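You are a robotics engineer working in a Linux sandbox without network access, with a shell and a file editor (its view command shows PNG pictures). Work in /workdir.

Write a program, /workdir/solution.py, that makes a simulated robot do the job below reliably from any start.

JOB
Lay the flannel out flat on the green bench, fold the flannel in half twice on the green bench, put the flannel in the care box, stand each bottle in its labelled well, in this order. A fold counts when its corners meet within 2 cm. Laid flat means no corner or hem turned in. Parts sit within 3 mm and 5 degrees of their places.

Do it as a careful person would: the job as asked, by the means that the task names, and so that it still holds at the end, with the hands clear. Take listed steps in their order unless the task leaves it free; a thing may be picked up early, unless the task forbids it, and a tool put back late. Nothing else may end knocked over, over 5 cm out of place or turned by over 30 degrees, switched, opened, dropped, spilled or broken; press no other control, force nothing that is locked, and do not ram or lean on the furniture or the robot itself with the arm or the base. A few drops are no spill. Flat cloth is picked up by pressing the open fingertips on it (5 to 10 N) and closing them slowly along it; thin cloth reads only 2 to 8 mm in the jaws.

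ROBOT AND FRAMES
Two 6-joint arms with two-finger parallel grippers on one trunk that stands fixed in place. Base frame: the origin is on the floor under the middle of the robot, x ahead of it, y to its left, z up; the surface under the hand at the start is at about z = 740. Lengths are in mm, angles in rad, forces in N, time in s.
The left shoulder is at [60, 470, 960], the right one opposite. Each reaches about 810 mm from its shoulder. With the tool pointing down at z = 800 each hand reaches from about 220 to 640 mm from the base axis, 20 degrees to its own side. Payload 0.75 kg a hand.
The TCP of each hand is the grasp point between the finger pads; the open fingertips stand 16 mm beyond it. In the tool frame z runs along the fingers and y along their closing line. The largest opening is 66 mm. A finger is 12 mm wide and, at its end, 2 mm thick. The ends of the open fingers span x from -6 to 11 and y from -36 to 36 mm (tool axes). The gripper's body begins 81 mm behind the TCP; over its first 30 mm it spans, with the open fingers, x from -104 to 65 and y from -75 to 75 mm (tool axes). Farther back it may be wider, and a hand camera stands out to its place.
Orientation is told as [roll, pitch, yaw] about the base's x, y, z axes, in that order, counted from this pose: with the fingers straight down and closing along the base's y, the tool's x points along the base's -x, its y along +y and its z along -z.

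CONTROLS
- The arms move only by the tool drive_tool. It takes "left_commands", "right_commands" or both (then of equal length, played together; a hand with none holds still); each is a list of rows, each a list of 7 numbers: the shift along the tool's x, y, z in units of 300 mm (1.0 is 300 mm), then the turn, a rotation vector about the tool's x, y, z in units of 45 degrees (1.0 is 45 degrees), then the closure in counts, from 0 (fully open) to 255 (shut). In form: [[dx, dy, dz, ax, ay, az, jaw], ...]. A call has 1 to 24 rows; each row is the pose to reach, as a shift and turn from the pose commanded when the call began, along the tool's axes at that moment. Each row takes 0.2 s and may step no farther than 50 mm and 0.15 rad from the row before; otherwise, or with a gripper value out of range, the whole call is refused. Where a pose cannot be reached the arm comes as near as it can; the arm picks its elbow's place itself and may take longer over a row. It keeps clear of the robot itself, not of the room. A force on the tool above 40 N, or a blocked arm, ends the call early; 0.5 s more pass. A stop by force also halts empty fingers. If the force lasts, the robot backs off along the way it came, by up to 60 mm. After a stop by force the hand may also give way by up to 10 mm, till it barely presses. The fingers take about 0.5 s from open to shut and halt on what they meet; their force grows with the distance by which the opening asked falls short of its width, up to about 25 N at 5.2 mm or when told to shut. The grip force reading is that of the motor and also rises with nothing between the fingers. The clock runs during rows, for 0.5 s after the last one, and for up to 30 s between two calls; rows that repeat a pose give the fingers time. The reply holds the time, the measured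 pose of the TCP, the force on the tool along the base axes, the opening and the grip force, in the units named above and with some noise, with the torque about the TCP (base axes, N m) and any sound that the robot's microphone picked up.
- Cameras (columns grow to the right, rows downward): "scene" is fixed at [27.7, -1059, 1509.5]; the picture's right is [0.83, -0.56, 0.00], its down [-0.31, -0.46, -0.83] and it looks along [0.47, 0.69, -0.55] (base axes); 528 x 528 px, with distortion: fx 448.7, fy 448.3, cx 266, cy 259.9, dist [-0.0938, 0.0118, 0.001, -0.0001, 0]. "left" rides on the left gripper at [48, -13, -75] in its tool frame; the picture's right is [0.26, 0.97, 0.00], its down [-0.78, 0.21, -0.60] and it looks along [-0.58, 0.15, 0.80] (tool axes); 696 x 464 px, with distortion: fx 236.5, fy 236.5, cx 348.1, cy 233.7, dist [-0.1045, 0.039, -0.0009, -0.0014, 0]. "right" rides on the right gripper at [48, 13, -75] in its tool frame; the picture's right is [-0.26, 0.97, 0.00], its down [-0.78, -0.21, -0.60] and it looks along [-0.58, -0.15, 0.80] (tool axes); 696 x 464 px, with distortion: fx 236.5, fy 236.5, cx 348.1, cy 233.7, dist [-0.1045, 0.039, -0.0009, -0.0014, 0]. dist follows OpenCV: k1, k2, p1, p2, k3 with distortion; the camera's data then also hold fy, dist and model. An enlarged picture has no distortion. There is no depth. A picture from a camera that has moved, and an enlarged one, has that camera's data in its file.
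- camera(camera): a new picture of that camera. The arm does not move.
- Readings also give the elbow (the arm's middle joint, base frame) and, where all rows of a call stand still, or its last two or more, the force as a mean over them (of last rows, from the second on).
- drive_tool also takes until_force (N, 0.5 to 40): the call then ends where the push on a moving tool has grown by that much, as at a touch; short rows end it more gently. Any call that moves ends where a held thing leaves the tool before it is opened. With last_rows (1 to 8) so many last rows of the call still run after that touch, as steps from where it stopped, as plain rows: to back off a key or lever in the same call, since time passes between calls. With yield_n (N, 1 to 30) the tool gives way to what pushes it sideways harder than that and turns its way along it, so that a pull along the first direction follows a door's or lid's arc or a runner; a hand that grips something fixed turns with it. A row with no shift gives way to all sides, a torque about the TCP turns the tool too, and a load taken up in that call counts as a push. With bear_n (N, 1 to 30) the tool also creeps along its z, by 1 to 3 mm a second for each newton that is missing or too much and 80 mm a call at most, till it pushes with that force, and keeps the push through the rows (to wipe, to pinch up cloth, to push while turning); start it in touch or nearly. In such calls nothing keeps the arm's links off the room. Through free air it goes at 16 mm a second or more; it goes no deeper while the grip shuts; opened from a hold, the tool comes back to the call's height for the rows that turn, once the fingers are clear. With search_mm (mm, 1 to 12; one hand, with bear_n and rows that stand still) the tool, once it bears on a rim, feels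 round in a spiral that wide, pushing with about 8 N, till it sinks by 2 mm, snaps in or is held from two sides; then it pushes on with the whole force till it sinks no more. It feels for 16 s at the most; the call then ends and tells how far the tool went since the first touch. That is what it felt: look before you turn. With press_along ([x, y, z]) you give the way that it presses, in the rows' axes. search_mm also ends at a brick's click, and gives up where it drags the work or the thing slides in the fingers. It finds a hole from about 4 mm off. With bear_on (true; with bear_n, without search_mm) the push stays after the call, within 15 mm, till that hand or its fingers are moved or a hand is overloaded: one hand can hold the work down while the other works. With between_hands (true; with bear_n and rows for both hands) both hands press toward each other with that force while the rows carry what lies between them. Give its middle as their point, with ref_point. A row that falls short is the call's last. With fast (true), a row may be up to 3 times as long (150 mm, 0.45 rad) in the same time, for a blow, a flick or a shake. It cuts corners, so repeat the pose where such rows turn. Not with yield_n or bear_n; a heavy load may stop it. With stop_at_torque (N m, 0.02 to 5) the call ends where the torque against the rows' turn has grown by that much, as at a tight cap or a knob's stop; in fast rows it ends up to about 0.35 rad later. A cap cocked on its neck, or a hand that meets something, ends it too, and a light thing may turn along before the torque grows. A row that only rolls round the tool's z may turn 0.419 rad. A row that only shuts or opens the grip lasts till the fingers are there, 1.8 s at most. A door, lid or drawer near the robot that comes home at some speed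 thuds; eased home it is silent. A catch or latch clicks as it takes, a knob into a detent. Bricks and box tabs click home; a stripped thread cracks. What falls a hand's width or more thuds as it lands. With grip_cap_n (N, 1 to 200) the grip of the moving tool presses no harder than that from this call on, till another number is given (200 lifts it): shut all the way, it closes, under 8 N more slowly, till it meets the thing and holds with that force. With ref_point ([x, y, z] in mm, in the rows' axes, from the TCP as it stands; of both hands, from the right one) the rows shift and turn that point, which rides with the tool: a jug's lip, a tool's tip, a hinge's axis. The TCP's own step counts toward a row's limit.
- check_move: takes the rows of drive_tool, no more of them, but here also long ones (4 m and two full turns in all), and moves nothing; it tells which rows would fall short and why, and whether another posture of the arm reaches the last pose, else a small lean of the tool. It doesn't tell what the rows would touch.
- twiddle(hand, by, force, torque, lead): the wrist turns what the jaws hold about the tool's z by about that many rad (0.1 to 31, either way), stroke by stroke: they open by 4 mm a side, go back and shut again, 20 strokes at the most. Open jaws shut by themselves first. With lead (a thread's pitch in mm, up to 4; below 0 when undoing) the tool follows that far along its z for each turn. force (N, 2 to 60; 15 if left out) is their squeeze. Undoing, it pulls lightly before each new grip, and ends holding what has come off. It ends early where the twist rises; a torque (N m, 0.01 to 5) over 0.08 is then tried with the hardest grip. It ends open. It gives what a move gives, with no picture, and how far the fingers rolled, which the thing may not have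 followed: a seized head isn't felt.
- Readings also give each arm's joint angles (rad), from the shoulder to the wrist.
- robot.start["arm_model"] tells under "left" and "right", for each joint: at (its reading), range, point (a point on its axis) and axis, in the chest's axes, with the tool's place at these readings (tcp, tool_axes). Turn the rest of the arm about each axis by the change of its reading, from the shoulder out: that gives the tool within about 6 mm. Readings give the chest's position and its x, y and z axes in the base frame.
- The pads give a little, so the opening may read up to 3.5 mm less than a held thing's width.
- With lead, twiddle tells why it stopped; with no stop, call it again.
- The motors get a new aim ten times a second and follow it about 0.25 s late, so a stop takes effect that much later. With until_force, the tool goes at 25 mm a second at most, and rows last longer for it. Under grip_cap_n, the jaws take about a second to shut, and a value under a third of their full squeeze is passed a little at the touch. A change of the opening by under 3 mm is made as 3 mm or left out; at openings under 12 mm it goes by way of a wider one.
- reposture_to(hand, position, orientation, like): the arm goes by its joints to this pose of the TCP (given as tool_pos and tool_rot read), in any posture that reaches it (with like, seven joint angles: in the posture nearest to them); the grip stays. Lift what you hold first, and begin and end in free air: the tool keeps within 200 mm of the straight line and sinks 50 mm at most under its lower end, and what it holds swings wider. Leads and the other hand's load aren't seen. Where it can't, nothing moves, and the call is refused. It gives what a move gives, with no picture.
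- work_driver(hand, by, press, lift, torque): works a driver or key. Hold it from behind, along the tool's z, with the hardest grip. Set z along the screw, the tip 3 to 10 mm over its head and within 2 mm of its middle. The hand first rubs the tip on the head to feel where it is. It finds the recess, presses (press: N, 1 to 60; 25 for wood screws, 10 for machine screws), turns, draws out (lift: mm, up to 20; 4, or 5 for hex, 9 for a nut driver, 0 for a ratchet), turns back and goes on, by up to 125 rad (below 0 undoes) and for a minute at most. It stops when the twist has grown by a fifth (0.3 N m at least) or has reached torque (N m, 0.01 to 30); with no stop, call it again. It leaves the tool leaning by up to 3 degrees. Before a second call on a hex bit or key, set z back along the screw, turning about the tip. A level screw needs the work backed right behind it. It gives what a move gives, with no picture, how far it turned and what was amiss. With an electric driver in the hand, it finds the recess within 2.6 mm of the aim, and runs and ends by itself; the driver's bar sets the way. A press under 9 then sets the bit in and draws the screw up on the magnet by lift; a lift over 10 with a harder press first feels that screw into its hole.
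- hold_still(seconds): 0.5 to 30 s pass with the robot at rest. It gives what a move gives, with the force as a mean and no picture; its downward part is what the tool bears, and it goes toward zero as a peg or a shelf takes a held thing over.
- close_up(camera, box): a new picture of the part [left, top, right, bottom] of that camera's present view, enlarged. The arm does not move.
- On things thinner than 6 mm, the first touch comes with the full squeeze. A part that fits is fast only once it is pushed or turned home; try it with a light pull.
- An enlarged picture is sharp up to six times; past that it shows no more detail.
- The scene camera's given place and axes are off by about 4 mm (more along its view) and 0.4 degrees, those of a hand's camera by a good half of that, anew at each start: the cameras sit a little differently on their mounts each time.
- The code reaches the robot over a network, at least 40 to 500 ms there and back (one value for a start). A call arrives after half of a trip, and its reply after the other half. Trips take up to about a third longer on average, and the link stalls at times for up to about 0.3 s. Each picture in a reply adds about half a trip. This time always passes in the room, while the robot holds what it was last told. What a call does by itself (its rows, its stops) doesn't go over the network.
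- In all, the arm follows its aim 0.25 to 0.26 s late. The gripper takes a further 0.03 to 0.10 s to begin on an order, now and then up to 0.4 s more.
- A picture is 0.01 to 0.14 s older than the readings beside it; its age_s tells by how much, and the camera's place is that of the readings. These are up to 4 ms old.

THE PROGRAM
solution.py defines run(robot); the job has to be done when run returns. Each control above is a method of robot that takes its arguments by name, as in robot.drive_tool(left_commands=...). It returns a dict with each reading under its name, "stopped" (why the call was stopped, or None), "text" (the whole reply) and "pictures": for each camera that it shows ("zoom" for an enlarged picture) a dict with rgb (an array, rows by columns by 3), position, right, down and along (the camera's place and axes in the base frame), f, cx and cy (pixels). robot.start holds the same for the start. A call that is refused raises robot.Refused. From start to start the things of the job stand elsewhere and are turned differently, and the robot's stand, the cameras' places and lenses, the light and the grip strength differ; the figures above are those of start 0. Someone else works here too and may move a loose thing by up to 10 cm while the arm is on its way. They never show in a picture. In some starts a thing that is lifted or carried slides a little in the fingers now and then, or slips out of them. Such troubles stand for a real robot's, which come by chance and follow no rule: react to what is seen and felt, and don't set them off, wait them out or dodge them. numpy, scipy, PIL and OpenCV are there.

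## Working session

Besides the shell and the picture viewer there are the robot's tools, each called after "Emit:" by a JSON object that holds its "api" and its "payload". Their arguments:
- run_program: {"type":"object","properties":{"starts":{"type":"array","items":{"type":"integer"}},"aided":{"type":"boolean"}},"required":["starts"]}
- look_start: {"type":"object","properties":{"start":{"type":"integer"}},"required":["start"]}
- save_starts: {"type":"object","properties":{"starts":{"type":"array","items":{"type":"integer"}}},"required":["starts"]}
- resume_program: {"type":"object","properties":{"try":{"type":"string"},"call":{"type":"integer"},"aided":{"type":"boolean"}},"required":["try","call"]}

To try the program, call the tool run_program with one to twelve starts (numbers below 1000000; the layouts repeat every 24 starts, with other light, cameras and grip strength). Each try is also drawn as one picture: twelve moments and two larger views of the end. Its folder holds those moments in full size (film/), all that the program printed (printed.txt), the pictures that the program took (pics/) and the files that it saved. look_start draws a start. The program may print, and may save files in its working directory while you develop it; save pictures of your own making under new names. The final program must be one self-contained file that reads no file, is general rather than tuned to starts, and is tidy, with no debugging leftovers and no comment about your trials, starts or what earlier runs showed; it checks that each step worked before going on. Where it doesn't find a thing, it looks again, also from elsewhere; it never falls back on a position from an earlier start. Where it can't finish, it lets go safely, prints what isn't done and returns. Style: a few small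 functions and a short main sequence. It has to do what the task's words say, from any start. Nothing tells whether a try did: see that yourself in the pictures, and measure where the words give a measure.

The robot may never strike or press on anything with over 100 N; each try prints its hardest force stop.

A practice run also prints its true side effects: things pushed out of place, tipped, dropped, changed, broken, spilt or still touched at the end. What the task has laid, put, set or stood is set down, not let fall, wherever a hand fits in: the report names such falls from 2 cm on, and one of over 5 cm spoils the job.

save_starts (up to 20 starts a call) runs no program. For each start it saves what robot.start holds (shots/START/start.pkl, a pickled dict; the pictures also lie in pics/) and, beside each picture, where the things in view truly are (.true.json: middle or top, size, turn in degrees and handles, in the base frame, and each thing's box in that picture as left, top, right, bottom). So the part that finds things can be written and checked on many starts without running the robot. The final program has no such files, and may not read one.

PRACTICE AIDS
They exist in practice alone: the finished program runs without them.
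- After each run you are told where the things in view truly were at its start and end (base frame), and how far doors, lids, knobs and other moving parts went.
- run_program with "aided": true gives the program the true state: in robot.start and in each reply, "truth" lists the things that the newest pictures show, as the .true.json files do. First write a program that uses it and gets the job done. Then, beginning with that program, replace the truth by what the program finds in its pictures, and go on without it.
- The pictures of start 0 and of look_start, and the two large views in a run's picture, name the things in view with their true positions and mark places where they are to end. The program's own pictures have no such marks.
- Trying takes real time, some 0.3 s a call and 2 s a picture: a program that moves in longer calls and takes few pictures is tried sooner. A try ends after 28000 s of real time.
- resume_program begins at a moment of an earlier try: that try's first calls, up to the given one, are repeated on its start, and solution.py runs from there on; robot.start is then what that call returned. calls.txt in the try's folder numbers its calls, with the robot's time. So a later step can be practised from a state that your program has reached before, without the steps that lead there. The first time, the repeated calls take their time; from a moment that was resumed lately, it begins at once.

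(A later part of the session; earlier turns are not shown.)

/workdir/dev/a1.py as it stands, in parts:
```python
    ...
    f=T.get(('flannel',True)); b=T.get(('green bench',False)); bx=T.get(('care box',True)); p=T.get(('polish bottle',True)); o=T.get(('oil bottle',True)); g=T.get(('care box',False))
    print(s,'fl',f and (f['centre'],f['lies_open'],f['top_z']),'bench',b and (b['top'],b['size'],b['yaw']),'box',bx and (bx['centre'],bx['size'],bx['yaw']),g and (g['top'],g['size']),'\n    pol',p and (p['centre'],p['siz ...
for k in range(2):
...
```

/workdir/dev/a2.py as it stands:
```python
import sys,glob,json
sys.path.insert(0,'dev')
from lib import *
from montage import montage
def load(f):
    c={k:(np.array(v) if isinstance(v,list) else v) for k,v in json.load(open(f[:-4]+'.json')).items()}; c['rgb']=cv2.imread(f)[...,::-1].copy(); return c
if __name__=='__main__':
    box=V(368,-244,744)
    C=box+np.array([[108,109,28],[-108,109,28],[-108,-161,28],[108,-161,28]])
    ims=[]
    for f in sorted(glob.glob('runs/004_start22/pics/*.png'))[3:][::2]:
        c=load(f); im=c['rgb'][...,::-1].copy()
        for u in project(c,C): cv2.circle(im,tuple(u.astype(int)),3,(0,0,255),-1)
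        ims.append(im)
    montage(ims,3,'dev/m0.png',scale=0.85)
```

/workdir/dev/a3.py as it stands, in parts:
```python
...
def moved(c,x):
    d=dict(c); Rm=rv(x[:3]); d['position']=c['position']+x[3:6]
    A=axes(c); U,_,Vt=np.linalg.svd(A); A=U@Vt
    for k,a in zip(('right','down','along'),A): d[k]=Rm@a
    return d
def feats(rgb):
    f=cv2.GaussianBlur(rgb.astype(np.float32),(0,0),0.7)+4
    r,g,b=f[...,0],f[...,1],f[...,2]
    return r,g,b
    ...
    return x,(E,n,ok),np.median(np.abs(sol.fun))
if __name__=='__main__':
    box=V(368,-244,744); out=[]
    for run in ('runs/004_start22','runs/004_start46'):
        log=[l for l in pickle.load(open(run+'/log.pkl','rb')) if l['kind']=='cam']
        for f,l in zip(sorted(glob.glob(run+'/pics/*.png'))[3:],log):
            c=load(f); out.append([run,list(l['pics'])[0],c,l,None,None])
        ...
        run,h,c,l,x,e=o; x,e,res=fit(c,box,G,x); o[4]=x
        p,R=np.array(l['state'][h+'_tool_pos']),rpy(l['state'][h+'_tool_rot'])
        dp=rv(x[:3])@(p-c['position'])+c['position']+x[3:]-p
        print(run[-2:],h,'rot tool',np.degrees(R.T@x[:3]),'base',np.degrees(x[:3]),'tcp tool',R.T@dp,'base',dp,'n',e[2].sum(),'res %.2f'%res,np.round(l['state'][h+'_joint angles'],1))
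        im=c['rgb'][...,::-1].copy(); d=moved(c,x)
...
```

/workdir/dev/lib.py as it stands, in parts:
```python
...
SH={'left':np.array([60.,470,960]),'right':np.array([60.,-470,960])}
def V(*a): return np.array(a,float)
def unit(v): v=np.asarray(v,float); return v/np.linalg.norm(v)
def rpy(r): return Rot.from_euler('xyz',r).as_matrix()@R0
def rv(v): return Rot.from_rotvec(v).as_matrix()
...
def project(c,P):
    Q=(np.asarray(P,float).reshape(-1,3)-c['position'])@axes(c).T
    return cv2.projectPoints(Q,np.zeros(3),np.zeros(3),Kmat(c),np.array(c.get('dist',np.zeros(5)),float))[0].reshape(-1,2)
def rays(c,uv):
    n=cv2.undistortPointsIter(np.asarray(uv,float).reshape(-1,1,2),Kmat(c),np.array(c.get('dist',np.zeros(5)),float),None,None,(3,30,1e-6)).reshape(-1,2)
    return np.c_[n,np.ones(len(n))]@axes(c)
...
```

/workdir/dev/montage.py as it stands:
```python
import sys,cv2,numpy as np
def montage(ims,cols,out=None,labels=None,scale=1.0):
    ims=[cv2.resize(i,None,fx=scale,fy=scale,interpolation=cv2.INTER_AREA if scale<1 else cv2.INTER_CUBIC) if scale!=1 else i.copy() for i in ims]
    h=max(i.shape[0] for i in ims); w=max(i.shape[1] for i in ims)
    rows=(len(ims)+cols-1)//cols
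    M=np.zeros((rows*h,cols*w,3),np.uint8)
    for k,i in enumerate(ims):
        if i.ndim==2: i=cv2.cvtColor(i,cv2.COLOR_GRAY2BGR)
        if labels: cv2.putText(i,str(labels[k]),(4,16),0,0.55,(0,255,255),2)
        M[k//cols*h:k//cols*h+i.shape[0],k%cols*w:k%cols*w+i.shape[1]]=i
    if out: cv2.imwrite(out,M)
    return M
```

View /workdir/dev/m0.png

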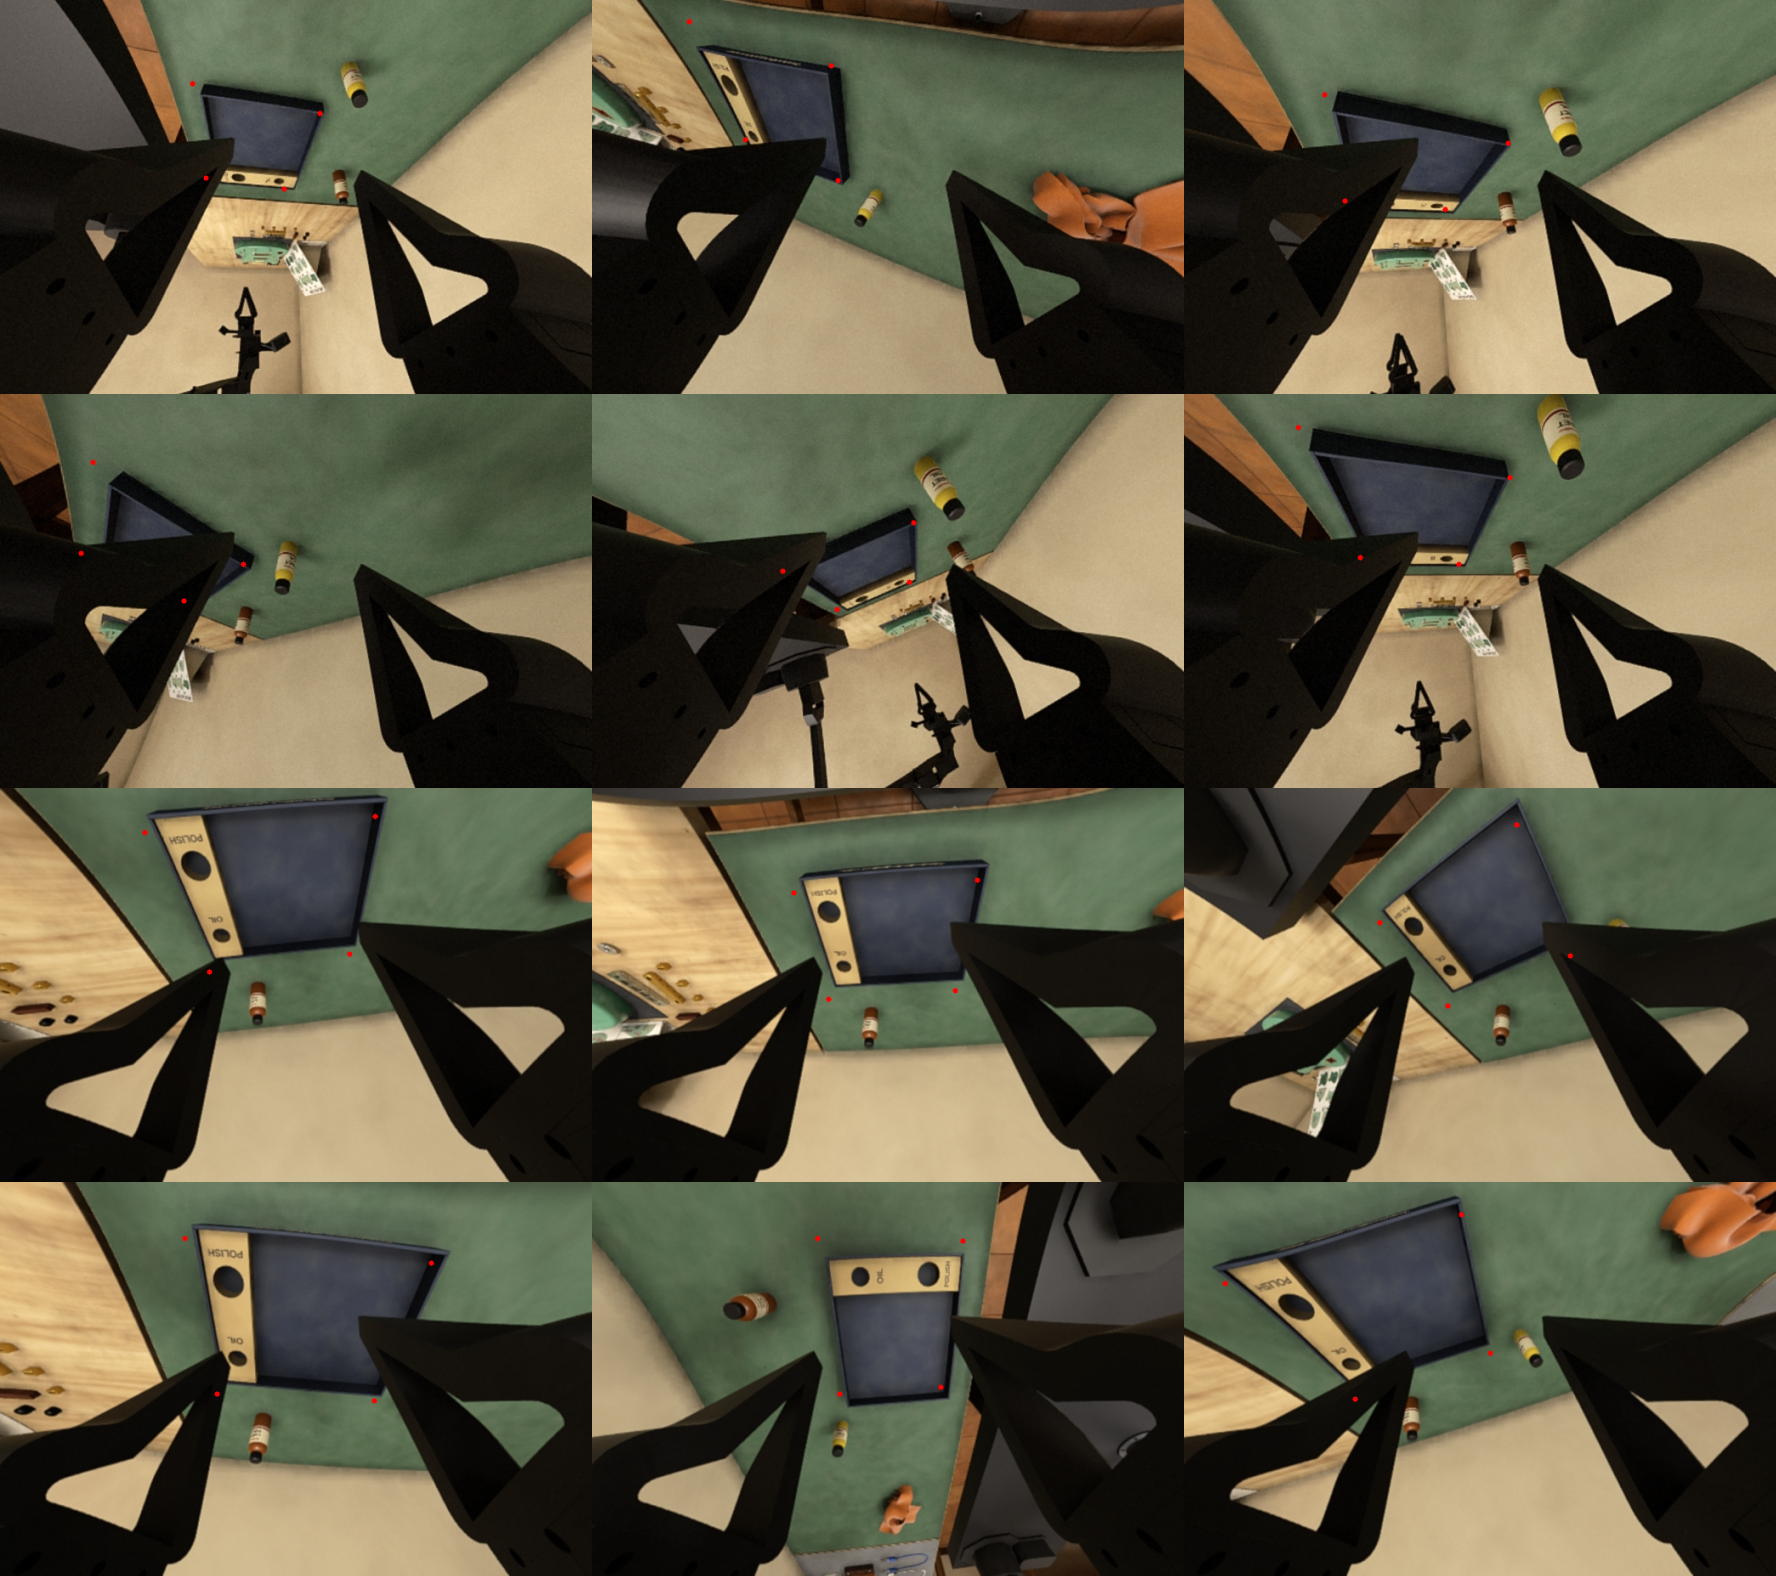

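```bash
cd /workdir; python3 - <<'E'
s=open('dev/lib.py').read()
old=s[s.index("    return cv2.projectPoints"):s.index("def rays")]
new='''    z=np.maximum(Q[:,2],1e-3); x,y=Q[:,0]/z,Q[:,1]/z; k1,k2,p1,p2,k3=c.get('dist',np.zeros(5)); r2=np.minimum(x*x+y*y,6); k=1+r2*(k1+r2*(k2+r2*k3))
    return np.c_[c['cx']+c['f']*(x*k+2*p1*x*y+p2*(r2+2*x*x)),c['cy']+c.get('fy',c['f'])*(y*k+p1*(r2+2*y*y)+2*p2*x*y)]
'''
open('dev/lib.py','w').write(s.replace(old,new))
E
python3 dev/a3.py
```

```text
[  21.9 -130.9  -52.3   59.4   18.6   14. ] 0.25304757173868664
[  22.1 -130.7  -52.2   59.3   18.6   14.3] 0.1506789829078539
[  22.2 -130.6  -52.1   59.4   18.5   14.3] 0.1334699863269843
22 left rot tool [1.2 1.1 4.7] base [ 1.8 -0.7 -4.7] tcp tool [ -3.1   3.2 -14.4] base [ 1.2  2.9 14.7] n 89 res 0.23 [ 0.9  0.5  0.   1.1  0.1  1.2 -0.6]
22 left rot tool [ 14.5 -34.8  56.1] base [ -8.8 -13.1 -65.7] tcp tool [-49.7 357.9 174.9] base [ 364.8 -164.    34.8] n 35 res 0.32 [ 0.8  0.5  0.   1.   0.2  1.  -1.1]
22 left rot tool [-0.8  0.7  4.2] base [ 1.7 -0.9 -3.9] tcp tool [ 1.9  2.  -6.8] base [-3.   4.5  5. ] n 88 res 0.14 [ 1.2  0.2  0.   1.8 -0.1  0.8  1.2]
22 left rot tool [-0.1  0.8  4. ] base [ 1.7 -1.4 -3.4] tcp tool [ 4.5 -1.4 -7.4] base [-5.   5.9  4. ] n 79 res 0.10 [ 1.1 -0.1  0.   2.  -0.   0.7  0.1]
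22 left rot tool [0.2 0.7 4.1] base [ 2.  -1.3 -3.4] tcp tool [ 3.7  0.7 -3.6] base [-1.   4.9  1.6] n 66 res 0.15 [ 1.1  0.5  0.   1.4 -0.1  0.7 -0.2]
22 left rot tool [-0.7  0.4  4.5] base [ 1.1 -0.6 -4.4] tcp tool [ 6.8 -2.9 -2.6] base [-7.5  1.   2. ] n 34 res 0.17 [ 1.2  0.5  0.   1.  -0.   1.4  0.7]
22 left rot tool [0.1 1.7 4.6] base [ 2.3 -0.4 -4.3] tcp tool [-7.2  1.4 -2.4] base [ 4.5 -3.7  5. ] n 17 res 0.24 [ 0.8  0.4  0.   1.6  0.1  0.8 -0.2]
22 left rot tool [0.4 1.3 4.4] base [ 1.3 -0.5 -4.4] tcp tool [-2.5  4.8 -9.2] base [2.7 6.6 7.9] n 54 res 0.15 [0.9 0.1 0.  1.9 0.2 0.7 0.2]
22 left rot tool [ 0.7 -0.   4.2] base [ 1.3 -1.9 -3.6] tcp tool [  5.    3.2 -10.7] base [2.6 9.1 7.6] n 77 res 0.19 [ 0.8  0.3  0.   1.7  0.5  0.4 -1.6]
22 left rot tool [0.5 0.3 4. ] base [ 1.6 -2.1 -3.1] tcp tool [ 3.7 -1.3 -3.9] base [-0.   5.5  0.9] n 87 res 0.14 [ 1.1  0.4  0.   1.6  0.1  0.5 -1. ]
22 left rot tool [-0.4  0.4  4.2] base [ 1.5 -2.6 -3. ] tcp tool [ 2.7 -3.1 -5.3] base [-4.3  4.7  2. ] n 60 res 0.15 [ 1.   0.5  0.   1.3  0.2  0.6 -0.6]
22 left rot tool [-0.   0.5  4.1] base [ 1.4 -2.2 -3.2] tcp tool [  1.9  -1.  -10.9] base [-3.7  7.4  7.5] n 55 res 0.20 [ 0.9  0.3  0.   1.8  0.4  0.5 -0.7]
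22 right rot tool [ 2.9 -1.6 -0. ] base [-2.4 -2.1 -0.7] tcp tool [-7.7  2.5 -1.5] base [6.5 3.7 3.3] n 111 res 0.13 [ 0.7 -0.3  0.   2.1 -0.   1.1  0.5]
22 right rot tool [ 2.9 -2.1  2.8] base [-3.2 -2.6 -2. ] tcp tool [-11.6   3.3  -6.9] base [12.2  4.5  4.8] n 82 res 0.10 [ 0.8  0.2  0.   1.5 -0.   1.7  0.8]
22 right rot tool [ 3.1 -2.4  0.8] base [-2.5 -2.9 -1.1] tcp tool [-8.1  1.2 -2.2] base [7.5 2.7 2.7] n 100 res 0.07 [ 0.8 -0.3  0.   2.1 -0.   1.3  0.6]
22 right rot tool [ 2.3 -2.   1.7] base [-2.6 -2.1 -1. ] tcp tool [-6.  -5.3 -5.2] base [ 7.1 -4.8  4.1] n 79 res 0.10 [0.6 0.1 0.  1.6 0.1 1.6 0.6]
22 right rot tool [ 1.7 -3.3  2.4] base [-2.8 -2.9 -1.9] tcp tool [-8.9  4.3 -4.4] base [10.1  2.   3.3] n 90 res 0.13 [0.8 0.2 0.  1.5 0.  1.6 1.1]
22 right rot tool [ 3.  -1.7  1.6] base [-2.4 -2.3 -1.7] tcp tool [-11.    2.8  -2.7] base [9.9 5.2 3.2] n 104 res 0.20 [0.8 0.1 0.  1.5 0.  1.4 0.6]
22 right rot tool [ 3.5 -1.1  0. ] base [-2.9 -2.2 -0.2] tcp tool [-6.9  0.7 -0.5] base [6.3 3.  0.7] n 114 res 0.14 [ 0.7 -0.1  0.   2.1 -0.   1.1  0.3]
22 right rot tool [ 3.4 -1.5  0.5] base [-2.8 -2.4 -1. ] tcp tool [-5.9 -0.8 -1.1] base [5.8 0.8 1.7] n 102 res 0.10 [ 0.7 -0.4  0.   2.1  0.   1.2  0.4]
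22 right rot tool [0.9 5.1 2.6] base [-5.  -2.4 -1.9] tcp tool [-3.5  2.1 -3.6] base [-2.4  3.1  3.7] n 98 res 0.18 [ 0.4  0.1  0.   1.5 -0.   1.7 -1.4]
22 right rot tool [ 2.9 -3.1  1.8] base [-2.6 -3.5 -1.5] tcp tool [-6.3  1.5 -2.6] base [6.2 2.5 2.2] n 107 res 0.14 [ 0.9 -0.1  0.   1.8  0.   1.6  0.7]
22 right rot tool [ 2.  -2.2 -0.3] base [-1.9 -2.2 -0.6] tcp tool [-7.   8.6  0.2] base [6.4 8.5 3.2] n 98 res 0.11 [ 0.9 -0.1  0.   2.  -0.   1.   0.9]
22 right rot tool [ 4.  -0.1  0.7] base [-3.1 -2.4 -0.9] tcp tool [-6.2 -1.1 -0.9] base [5.7 2.6 1.3] n 109 res 0.11 [ 0.7 -0.3  0.   2.1 -0.   1.3  0.1]
46 left rot tool [ 1.4 -0.2  4.8] base [ 0.5 -0.6 -4.9] tcp tool [ 6.6  8.2 -6.3] base [7.2 9.  4.2] n 79 res 0.17 [ 0.9  0.5  0.   1.1  0.1  1.2 -0.6]
46 left rot tool [ 0.  -0.4  4.4] base [ 1.1 -2.2 -3.7] tcp tool [ 2.4 -2.1  0. ] base [-1.2  2.2 -1.9] n 30 res 0.08 [ 0.8  0.5  0.   1.   0.2  1.  -1.1]
46 left rot tool [-0.5  0.8  4.4] base [ 1.5 -1.  -4.1] tcp tool [-2.   8.1 -3.9] base [2.  8.9 1. ] n 72 res 0.08 [ 1.2  0.2  0.   1.8 -0.1  0.8  1.2]
46 left rot tool [-0.1  0.5  4.1] base [ 1.5 -1.7 -3.4] tcp tool [ 3.6  1.4 -1.2] base [-0.7  3.9 -0.8] n 66 res 0.13 [ 1.1 -0.1  0.   2.  -0.   0.7  0.1]
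46 left rot tool [ 28.9  13.3 -56.4] base [-8.7 51.6 38.1] tcp tool [ 75.8 -21.8  87.5] base [  -2.3   25.7 -115. ] n 11 res 0.19 [ 1.1  0.5  0.   1.4 -0.1  0.7 -0.2]
46 left rot tool [0.6 0.9 5. ] base [ 0.2  0.3 -5.1] tcp tool [ 3.  10.6 -2.3] base [ 2.3 11.   0.8] n 30 res 0.10 [ 1.2  0.5  0.   1.  -0.   1.4  0.7]
46 left rot tool [-1.5 -1.7  6.9] base [ 0.9 -4.4 -5.7] tcp tool [-3.6 -4.1 -1.8] base [-1.8 -4.5  3.1] n 11 res 0.19 [ 0.8  0.4  0.   1.6  0.1  0.8 -0.2]
46 left rot tool [0.1 0.5 4.2] base [ 1.1 -1.2 -3.9] tcp tool [  4.   11.6 -11.3] base [ 0.4 15.6  5.7] n 36 res 0.09 [0.9 0.1 0.  1.9 0.2 0.7 0.2]
46 left rot tool [ 0.5 -1.1  4.2] base [ 0.3 -1.8 -3.9] tcp tool [10.5  3.9 -1.2] base [ 8.1  7.6 -1.8] n 75 res 0.22 [ 0.8  0.3  0.   1.7  0.5  0.5 -1.6]
46 left rot tool [0.3 0.  3.9] base [ 1.2 -2.1 -3.1] tcp tool [ 6.5 -1.1 -3.4] base [ 1.7  7.2 -0.4] n 81 res 0.14 [ 1.1  0.4  0.   1.6  0.1  0.5 -1. ]
46 left rot tool [-0.7  1.3  3.5] base [ 2.2 -2.3 -2.1] tcp tool [  6.8  -3.5 -23.2] base [-9.2 18.1 13.7] n 45 res 0.15 [ 1.   0.5  0.   1.3  0.2  0.6 -0.6]
46 left rot tool [ 0.9 -0.3  4. ] base [ 0.4 -1.6 -3.7] tcp tool [ 9.6  8.8 -9.3] base [ 4.4 15.3  2. ] n 46 res 0.16 [ 0.9  0.3  0.   1.8  0.4  0.5 -0.7]
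46 right rot tool [ 2.9 -2.2 -0.3] base [-2.4 -2.7 -0.4] tcp tool [-0.5  1.3 -7.7] base [-1.4  0.5  7.7] n 68 res 0.09 [ 0.7 -0.3  0.   2.1 -0.1  1.1  0.5]
46 right rot tool [ 8.9 -4.9  0.2] base [-8.8 -4.9  1.8] tcp tool [-9.3 -9.  -3.3] base [ 9.9 -8.   4. ] n 10 res 0.33 [ 0.8  0.2  0.   1.5 -0.1  1.7  0.8]
46 right rot tool [11.2 -2.7 -2.8] base [-10.5  -4.9   2.1] tcp tool [-10.6 -11.1  -3.8] base [12.3 -8.7  4.5] n 9 res 0.20 [ 0.8 -0.3  0.   2.1 -0.   1.3  0.6]
46 right rot tool [ -3.2 -10.8  23.9] base [ -1.9 -13.4 -22.6] tcp tool [ -2.6 -20.8 -17.1] base [  6.8 -18.7  18.3] n 11 res 0.14 [0.6 0.1 0.  1.6 0.  1.6 0.6]
46 right rot tool [ 8.3 -3.4  1.4] base [-9.  -1.2 -0.4] tcp tool [-11.4 -10.3  11.6] base [  7.2 -14.3 -10.7] n 11 res 0.33 [ 0.8  0.2  0.   1.5 -0.   1.6  1.1]
46 right rot tool [-2.1 -4.6  3.4] base [ 3.2 -3.9 -3.3] tcp tool [ -4.7  13.4 -19.8] base [ 0.6 13.8 20.1] n 15 res 0.29 [ 0.8  0.2  0.   1.6 -0.   1.4  0.6]
46 right rot tool [  0.1 -12.7  -0.8] base [  4.1 -12.    1. ] tcp tool [ 17.2 -19.9   1.6] base [ -9.6 -24.5  -1.8] n 31 res 0.21 [ 0.7 -0.1  0.   2.1 -0.   1.1  0.3]
46 right rot tool [  0.6 -18.   22. ] base [  6.3 -15.7 -22.8] tcp tool [ 14.2 -19.8   4.7] base [ -7.5 -22.5  -7.1] n 12 res 0.20 [ 0.7 -0.4  0.   2.1  0.   1.2  0.4]
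46 right rot tool [ 7.1 -5.2  4.1] base [ 6.4 -6.  -4.3] tcp tool [ -5.2 -12.4  -6.8] base [11.3  8.9  4.4] n 0 res 0.00 [ 0.4  0.2  0.   1.5 -0.1  1.7 -1.4]
46 right rot tool [ 9.6 -3.6 -0.6] base [-9.  -4.8  1.4] tcp tool [-11.  -11.8  -2.3] base [ 12.5 -10.1   2.5] n 10 res 0.17 [ 0.9 -0.1  0.   1.8 -0.   1.6  0.8]
46 right rot tool [ 8.4  0.3 -2.2] base [-8.7 -0.4  0.4] tcp tool [-2.2 -4.7  0.5] base [ 2.6 -4.4 -0.9] n 10 res 0.30 [ 0.9 -0.1  0.   2.  -0.   1.   0.9]
46 right rot tool [ 7.8 -6.6  0. ] base [-2.5 -9.9 -0.2] tcp tool [ 15.    7.1 -27.1] base [-17.8  -3.   26.2] n 35 res 0.17 [ 0.7 -0.3  0.   2.1 -0.   1.3  0.1]
```

```bash
cd /workdir; cat > dev/kin.py <<'E'
from lib import *
def fk(model,q,chest=V(0,0,960)):
    p=np.array(model['tcp'],float); R=np.array(model['tool_axes']).T
    for i in range(6,-1,-1):
        if i==2: continue
        a=unit(model['axis'][i]); o=np.array(model['point'][i]); M=rv(a*(q[i]-model['at'][i]))
        p=o+M@(p-o); R=M@R
    return p+chest,R
def joints(model,q,chest=V(0,0,960)):
    "axes and points at q"
    A=[];O=[]; M=np.eye(3); t=np.zeros(3)
    for i in range(7):
        if i==2: continue
        a=unit(model['axis'][i]); o=np.array(model['point'][i])
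        A.append(M@a); O.append(M@o+t+chest)
        N=rv(a*(q[i]-model['at'][i])); t=t+M@(o-N@o); M=M@N
    return np.array(A),np.array(O)
E
cat > dev/a4.py <<'E'
import sys,glob,json
sys.path.insert(0,'dev')
from lib import *
from kin import *
from a2 import load
import a3
from a3 import moved,edges
from montage import montage
from scipy.optimize import least_squares
from scipy.ndimage import map_coordinates
G=[22.2,-130.5,-52,59.5,18.8,14.6]
def model(box,bench,c):
    P,N,K=a3.model(box,c,G,None)
    P=list(P);N=list(N);K=list(K)
    for y in np.linspace(-530,530,40):
        P.append(bench+V(-290+G0[0],y,0)); N.append(V(1,0,0)); K.append(2)
    for x in np.linspace(-280,280,24):
        for s in (-1,1): P.append(bench+V(x,s*(540-G0[0]),0)); N.append(V(0,-s,0)); K.append(2)
    return np.array(P),np.array(N),np.array(K)
G0=[3]
def balance(c,bench):
    Q=bench+np.array([[x,y,0] for x in np.linspace(-280,280,30) for y in np.linspace(-530,530,50)])
    u=project(c,Q); h,w=c['rgb'].shape[:2]; ok=(u[:,0]>0)&(u[:,1]>0)&(u[:,0]<w-1)&(u[:,1]<h-1)&((Q-c['position'])@c['along']>20)
    col=cv2.GaussianBlur(c['rgb'],(0,0),1.5)[u[ok,1].astype(int),u[ok,0].astype(int)].astype(float)
    col=col[(col[:,1]>col[:,0])&(col[:,1]>col[:,2])&(col[:,1]>40)]
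    g=np.median(col,0); d=dict(c); d['rgb']=np.clip(c['rgb']*(V(85,115,85)/g),0,255).astype(np.uint8); return d
def edges(c,P,N,K,w):
    r,g,b=a3.feats(c['rgb'])
    uv=project(c,P); T=project(c,P+np.cross(N,V(0,0,1)))-uv; n=np.c_[T[:,1],-T[:,0]]; n/=np.linalg.norm(n,axis=1)[:,None]+1e-9
    n*=np.sign(((project(c,P+N)-uv)*n).sum(1))[:,None]
    s=np.arange(-w-3,w+3.01,.5); X=uv[:,None]+n[:,None]*s[None,:,None]
    S=lambda im: map_coordinates(im,[X[...,1],X[...,0]],order=1,mode='nearest')
    R_,G_,B_=S(r),S(g),S(b)
    prof=np.where(K[:,None]==0,-R_,np.where(K[:,None]==1,G_,G_-R_))
    d=(prof[:,2:]-prof[:,:-2])[:,5:-5]; i=d.argmax(1); k=np.arange(len(P)); j=i+6
    o=np.clip(j+5,0,len(s)-1); m=np.clip(j-5,0,len(s)-1)
    green=(G_[k,o]>1.15*R_[k,o])&(G_[k,o]>1.15*B_[k,o])
    ok=np.where(K==0,(R_[k,m]>1.25*B_[k,m])&(R_[k,m]>80)&(d.max(1)>12),np.where(K==1,green&(B_[k,m]>1.1*R_[k,m])&(d.max(1)>5),green&(R_[k,m]>G_[k,m])&(G_[k,m]>30)&(d.max(1)>5)))
    ok&=(i>0)&(i<d.shape[1]-1)&(uv[:,0]>8)&(uv[:,1]>8)&(uv[:,0]<c['rgb'].shape[1]-8)&(uv[:,1]<c['rgb'].shape[0]-8)&((P-c['position'])@c['along']>30)
    i=np.clip(i,1,d.shape[1]-2); a,b0,c0=d[k,i-1],d[k,i],d[k,i+1]; off=0.5*(a-c0)/(a-2*b0+c0-1e-6)
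    return uv+n*(s[i+6]+0.5*np.clip(off,-1,1))[:,None],n,ok
def true_cam(v,x):
    c=v['c']; A,O=v['AO']; w=np.radians(x[:6])
    dr=w@A+v['R']@np.radians(x[6:9]); dp=(w[:,None]*np.cross(A,c['position']-O)).sum(0)+v['R']@x[9:12]
    return moved(c,np.r_[dr,dp])
def views(run,h,bench):
    st=pickle.load(open(run+'/log.pkl','rb')); am=pickle.load(open('shots/0/start.pkl','rb'))['arm_model'][h]
    log=[l for l in st if l['kind']=='cam']; out=[]
    fs=[f for f in sorted(glob.glob(run+'/pics/*.png'))[3:] if 'zoom' not in f]
    for f,l in zip(fs,log):
        if h in l['pics']:
            q=l['state'][h+'_joint angles']
            out.append(dict(c=balance(load(f),bench),q=q,AO=joints(am,q),R=rpy(l['state'][h+'_tool_rot']),p=np.array(l['state'][h+'_tool_pos'])))
    return out
SIG=np.array([3]*6+[.25]*3+[2]*3)
def solve(vs,box,bench,x):
    for w in (24,16,10,6,4,3,3):
        D=[]
        for v in vs:
            d=true_cam(v,x); P,N,K=model(box,bench,d); E,n,ok=edges(d,P,N,K,w); D.append((P[ok],E[ok],n[ok]))
        f=lambda x: np.concatenate([((project(true_cam(v,x),P)-E)*n).sum(1) for v,(P,E,n) in zip(vs,D)]+[x/SIG*3])
        s=least_squares(f,x,loss='soft_l1',f_scale=w/6); x=s.x
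    return x,D,np.median(np.abs(s.fun))
if __name__=='__main__':
    box=V(368,-244,744); bench=V(498,20,740); ims=[]
    for run in ('runs/004_start22','runs/004_start46'):
        for h in SH:
            vs=views(run,h,bench); x,D,res=solve(vs,box,bench,np.zeros(12))
            print(run,h,np.round(x,2).tolist(),'res %.2f'%res)
            for v,(P,E,n) in zip(vs,D):
                d=true_cam(v,x); f=lambda y: np.r_[((project(moved(d,y),P)-E)*n).sum(1),y[3:]*.1]
                y=least_squares(f,np.zeros(6),loss='soft_l1',f_scale=.5,x_scale=[.01]*3+[2]*3).x
                dp=rv(y[:3])@(v['p']-d['position'])+d['position']+y[3:]-v['p']
                A,O=v['AO']; tcp=(np.radians(x[:6])[:,None]*np.cross(A,v['p']-O)).sum(0)
                print('   n',len(P),'res rot',np.degrees(y[:3]),'res tcp',dp,'model tcp',tcp,'rot',x[:6]@A)
                im=d['rgb'][...,::-1].copy()
                for u in project(d,model(box,bench,d)[0]):
                    if np.abs(u).max()<2000: cv2.circle(im,tuple(np.round(u).astype(int)),1,(0,0,255),-1)
                ims.append(im)
    montage(ims[1:48:4],3,'dev/m0.png',scale=0.85)
E
python3 dev/a4.py
```

```text
runs/004_start22 left [-1.01, 0.3, -0.27, 1.34, 0.79, -6.1, -0.0, -0.06, 0.01, -3.98, -1.16, 0.2] res 0.76
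   n 120 res rot [ 2.1 -0.1  0.3] res tcp [-4.3  0.1 22.3] model tcp [ 3.8  4.1 -1.7] rot [ 0.7 -0.8 -4.7]
   n 66 res rot [-0.4  1.  -1.1] res tcp [12.4 -3.6 -5.4] model tcp [ 4.3  5.4 -2.3] rot [ 1.6 -1.6 -4. ]
   n 99 res rot [-0.1  0.7 -0.3] res tcp [ 3.8 -0.8  0.8] model tcp [ 4.5  3.2 -2.2] rot [ 1.6 -0.9 -4. ]
   n 93 res rot [-0.2  0.9 -0.8] res tcp [7.3 5.9 2. ] model tcp [ 3.4  2.9 -1.9] rot [ 1.7 -1.2 -3.7]
   n 92 res rot [-1.   1.  -1.2] res tcp [ 8.7  0.4 -5.4] model tcp [ 5.9  5.2 -3. ] rot [ 2.1 -1.  -3.6]
   n 67 res rot [-0.   0.2 -0. ] res tcp [ 3.1  0.1 -2.6] model tcp [ 4.1  3.2 -1.8] rot [ 0.7  0.6 -5. ]
   n 41 res rot [-0.2  0.1 -0.1] res tcp [ 0.7 -4.5 -4.7] model tcp [ 3.5  4.5 -1.8] rot [ 1.  -0.5 -4.2]
   n 67 res rot [ 0.1  0.2 -0.3] res tcp [4.  1.6 2.8] model tcp [ 3.2  3.5 -1.4] rot [ 1. -1. -4.]
   n 112 res rot [ 1.  -0.3  1.2] res tcp [-9.6  9.9 14.2] model tcp [ 5.   4.1 -1.4] rot [ 1.1 -2.1 -3.4]
   n 126 res rot [ 0.7 -0.3  0.8] res tcp [-7.9  2.2  7.8] model tcp [ 6.6  4.3 -2.8] rot [ 1.8 -2.1 -3.2]
   n 82 res rot [-0.7  0.6 -0.7] res tcp [ 5.2  0.4 -5.6] model tcp [ 6.1  4.9 -2.5] rot [ 1.5 -1.8 -3.5]
   n 88 res rot [-0.7  0.7 -0.8] res tcp [ 7.2 -1.  -6.8] model tcp [ 4.8  3.8 -1.4] rot [ 1.  -1.9 -3.5]
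runs/004_start22 right [2.06, -0.87, 0.37, -4.34, -0.33, 3.64, -0.5, 0.46, -0.0, -5.35, 0.48, 0.9] res 0.35
   n 104 res rot [-0.9  0.  -0.3] res tcp [-0.3  4.5  1.1] model tcp [ 1.  -2.6  2.9] rot [-1.9 -2.9 -0.5]
   n 91 res rot [1.7 0.5 0.3] res tcp [ 0.9 -7.5  6.3] model tcp [ 0.7 -2.1  4.1] rot [-2.8 -4.3 -1.2]
   n 98 res rot [ 0.   1.1 -0.2] res tcp [4.1 0.6 4.9] model tcp [ 3.  -4.2  2.4] rot [-2.  -3.6 -0.8]
   n 69 res rot [-0.8  0.2 -0. ] res tcp [ 0.5  3.2 -0.2] model tcp [ 0.1 -3.   2.6] rot [-3.9 -3.3 -0.6]
   n 97 res rot [ 2.3 -0.2  0.5] res tcp [ -2.8 -10.9   7.2] model tcp [ 0.1 -2.   3.6] rot [-2.7 -4.  -1.3]
   n 80 res rot [ 0.6  0.9 -0.2] res tcp [ 4.9 -1.   4.7] model tcp [-0.8 -1.   4.1] rot [-2.2 -3.6 -1. ]
   n 104 res rot [-0.8 -0.1 -0.3] res tcp [-0.3  3.5 -1.7] model tcp [ 1.3 -2.8  2.7] rot [-2.6 -3.   0.1]
   n 103 res rot [-0.7  0.1 -0.3] res tcp [-0.3  3.4  1.7] model tcp [ 1.8 -4.6  1.7] rot [-2.5 -2.9 -0.7]
   n 89 res rot [-0.4  0.5 -0.3] res tcp [3.  1.8 0.3] model tcp [-0.5 -1.9  4.2] rot [-4.1 -2.7 -1.4]
   n 112 res rot [0.9 1.2 0. ] res tcp [ 5.4 -3.4  6.8] model tcp [ 2.3 -4.   2.5] rot [-2.3 -4.  -1.2]
   n 100 res rot [ 0.1  0.5 -0.2] res tcp [2.2 1.5 2.6] model tcp [-1.  -0.4  3.9] rot [-1.2 -3.  -0.3]
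   n 111 res rot [-0.8 -0.2 -0.3] res tcp [-0.9  4.1 -0.7] model tcp [ 2.2 -4.5  2.2] rot [-2.6 -3.2 -0.6]
runs/004_start46 left [-0.86, 0.54, -0.41, 1.13, 0.72, -5.58, -0.24, -0.13, 0.01, -3.67, -0.77, 0.99] res 0.58
   n 107 res rot [ 2. -0.  0.] res tcp [-3.  -0.3 20.4] model tcp [ 3.8  2.9 -3. ] rot [ 0.8 -0.8 -4.4]
   n 66 res rot [-0.2  0.8 -1.5] res tcp [13.9 -6.1 -5.4] model tcp [ 4.2  4.2 -3.7] rot [ 1.6 -1.5 -3.8]
   n 92 res rot [-0.   0.8 -1. ] res tcp [9.3 1.3 1.9] model tcp [ 4.   2.  -3.1] rot [ 1.6 -0.8 -3.7]
   n 89 res rot [0.2 0.2 0.1] res tcp [-4.6  4.5  4.5] model tcp [ 3.3  1.6 -2.4] rot [ 1.7 -1.2 -3.5]
   n 92 res rot [ 0.4 -0.1  0.3] res tcp [-4.3  3.4  4.7] model tcp [ 5.3  4.  -4.2] rot [ 2.  -1.  -3.4]
   n 57 res rot [-0.1  0.2 -0.4] res tcp [ 6.3 -0.3 -4.1] model tcp [ 3.6  2.1 -3.1] rot [ 0.8  0.5 -4.7]
   n 36 res rot [-0.1 -0.4  0. ] res tcp [-0.1 -4.5 -4.6] model tcp [ 3.4  3.4 -3. ] rot [ 1.1 -0.5 -3.9]
   n 67 res rot [-0.6  0.  -0.4] res tcp [ 5.7 -2.3 -6.7] model tcp [ 3.3  2.3 -2.3] rot [ 1.  -0.9 -3.8]
   n 104 res rot [ 1.  -0.4  0.7] res tcp [-6.9  7.2 11.8] model tcp [ 4.7  2.9 -2.7] rot [ 1.1 -1.9 -3.2]
   n 126 res rot [ 0.9 -0.3  0.5] res tcp [-5.8  0.9  7.8] model tcp [ 5.9  3.  -3.9] rot [ 1.7 -1.9 -3. ]
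   n 78 res rot [ 0.4 -0.1 -0.2] res tcp [-1.1  1.   3.3] model tcp [ 5.5  3.6 -3.9] rot [ 1.5 -1.7 -3.3]
   n 77 res rot [ 0.6 -0.2  0.1] res tcp [-5.2  5.7  7.6] model tcp [ 4.5  2.7 -2.6] rot [ 1.  -1.8 -3.3]
runs/004_start46 right [1.75, -0.59, 0.12, -4.24, -0.25, 3.2, -0.28, 0.24, 0.0, 2.61, 0.91, -5.22] res 0.30
   n 100 res rot [-0.9  0.  -0.3] res tcp [0.  4.2 0.7] model tcp [ 2.9 -2.6  3.4] rot [-1.9 -2.9 -0.3]
   n 86 res rot [ 0.9  1.7 -0.4] res tcp [ 8.5 -2.5  6.6] model tcp [ 2.7 -2.3  3.9] rot [-2.8 -4.2 -1. ]
   n 95 res rot [-0.1  0.7 -0.1] res tcp [2.2 0.7 3.6] model tcp [ 4.8 -4.   2.7] rot [-2.  -3.6 -0.6]
   n 74 res rot [ 0.1  0.3 -0.1] res tcp [1.3 0.2 2.1] model tcp [ 2.1 -3.6  2.5] rot [-3.7 -3.3 -0.4]
   n 100 res rot [ 2.3 -0.7  0.9] res tcp [ -6.6 -11.6   5.6] model tcp [ 2.2 -2.3  3.4] rot [-2.6 -4.  -1. ]
   n 95 res rot [-0.1  0.7 -0.4] res tcp [4.5 1.5 0.9] model tcp [ 1.5 -1.3  3.8] rot [-2.2 -3.5 -0.8]
   n 101 res rot [-0.7  0.2 -0.3] res tcp [ 0.6  2.7 -0.1] model tcp [ 3.2 -3.1  2.8] rot [-2.5 -3.   0.3]
   n 95 res rot [-0.8 -0.2 -0.2] res tcp [-1.6  3.6  0.6] model tcp [ 3.6 -4.6  2.1] rot [-2.4 -3.  -0.5]
   n 88 res rot [-0.6  0.3 -0.3] res tcp [1.9 2.7 1.4] model tcp [ 1.3 -3.   4. ] rot [-4.  -2.7 -1.2]
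   n 99 res rot [0.8 1.2 0.1] res tcp [ 4.4 -3.3  6.6] model tcp [ 4.1 -3.8  2.6] rot [-2.3 -4.  -1. ]
   n 99 res rot [-0.4  0.4 -0.3] res tcp [1.7 3.2 1.2] model tcp [ 1.1 -0.4  3.9] rot [-1.3 -3.  -0.1]
   n 101 res rot [-0.9 -0.3 -0.3] res tcp [-1.4  4.3 -0.4] model tcp [ 4.  -4.6  2.6] rot [-2.6 -3.2 -0.4]
```

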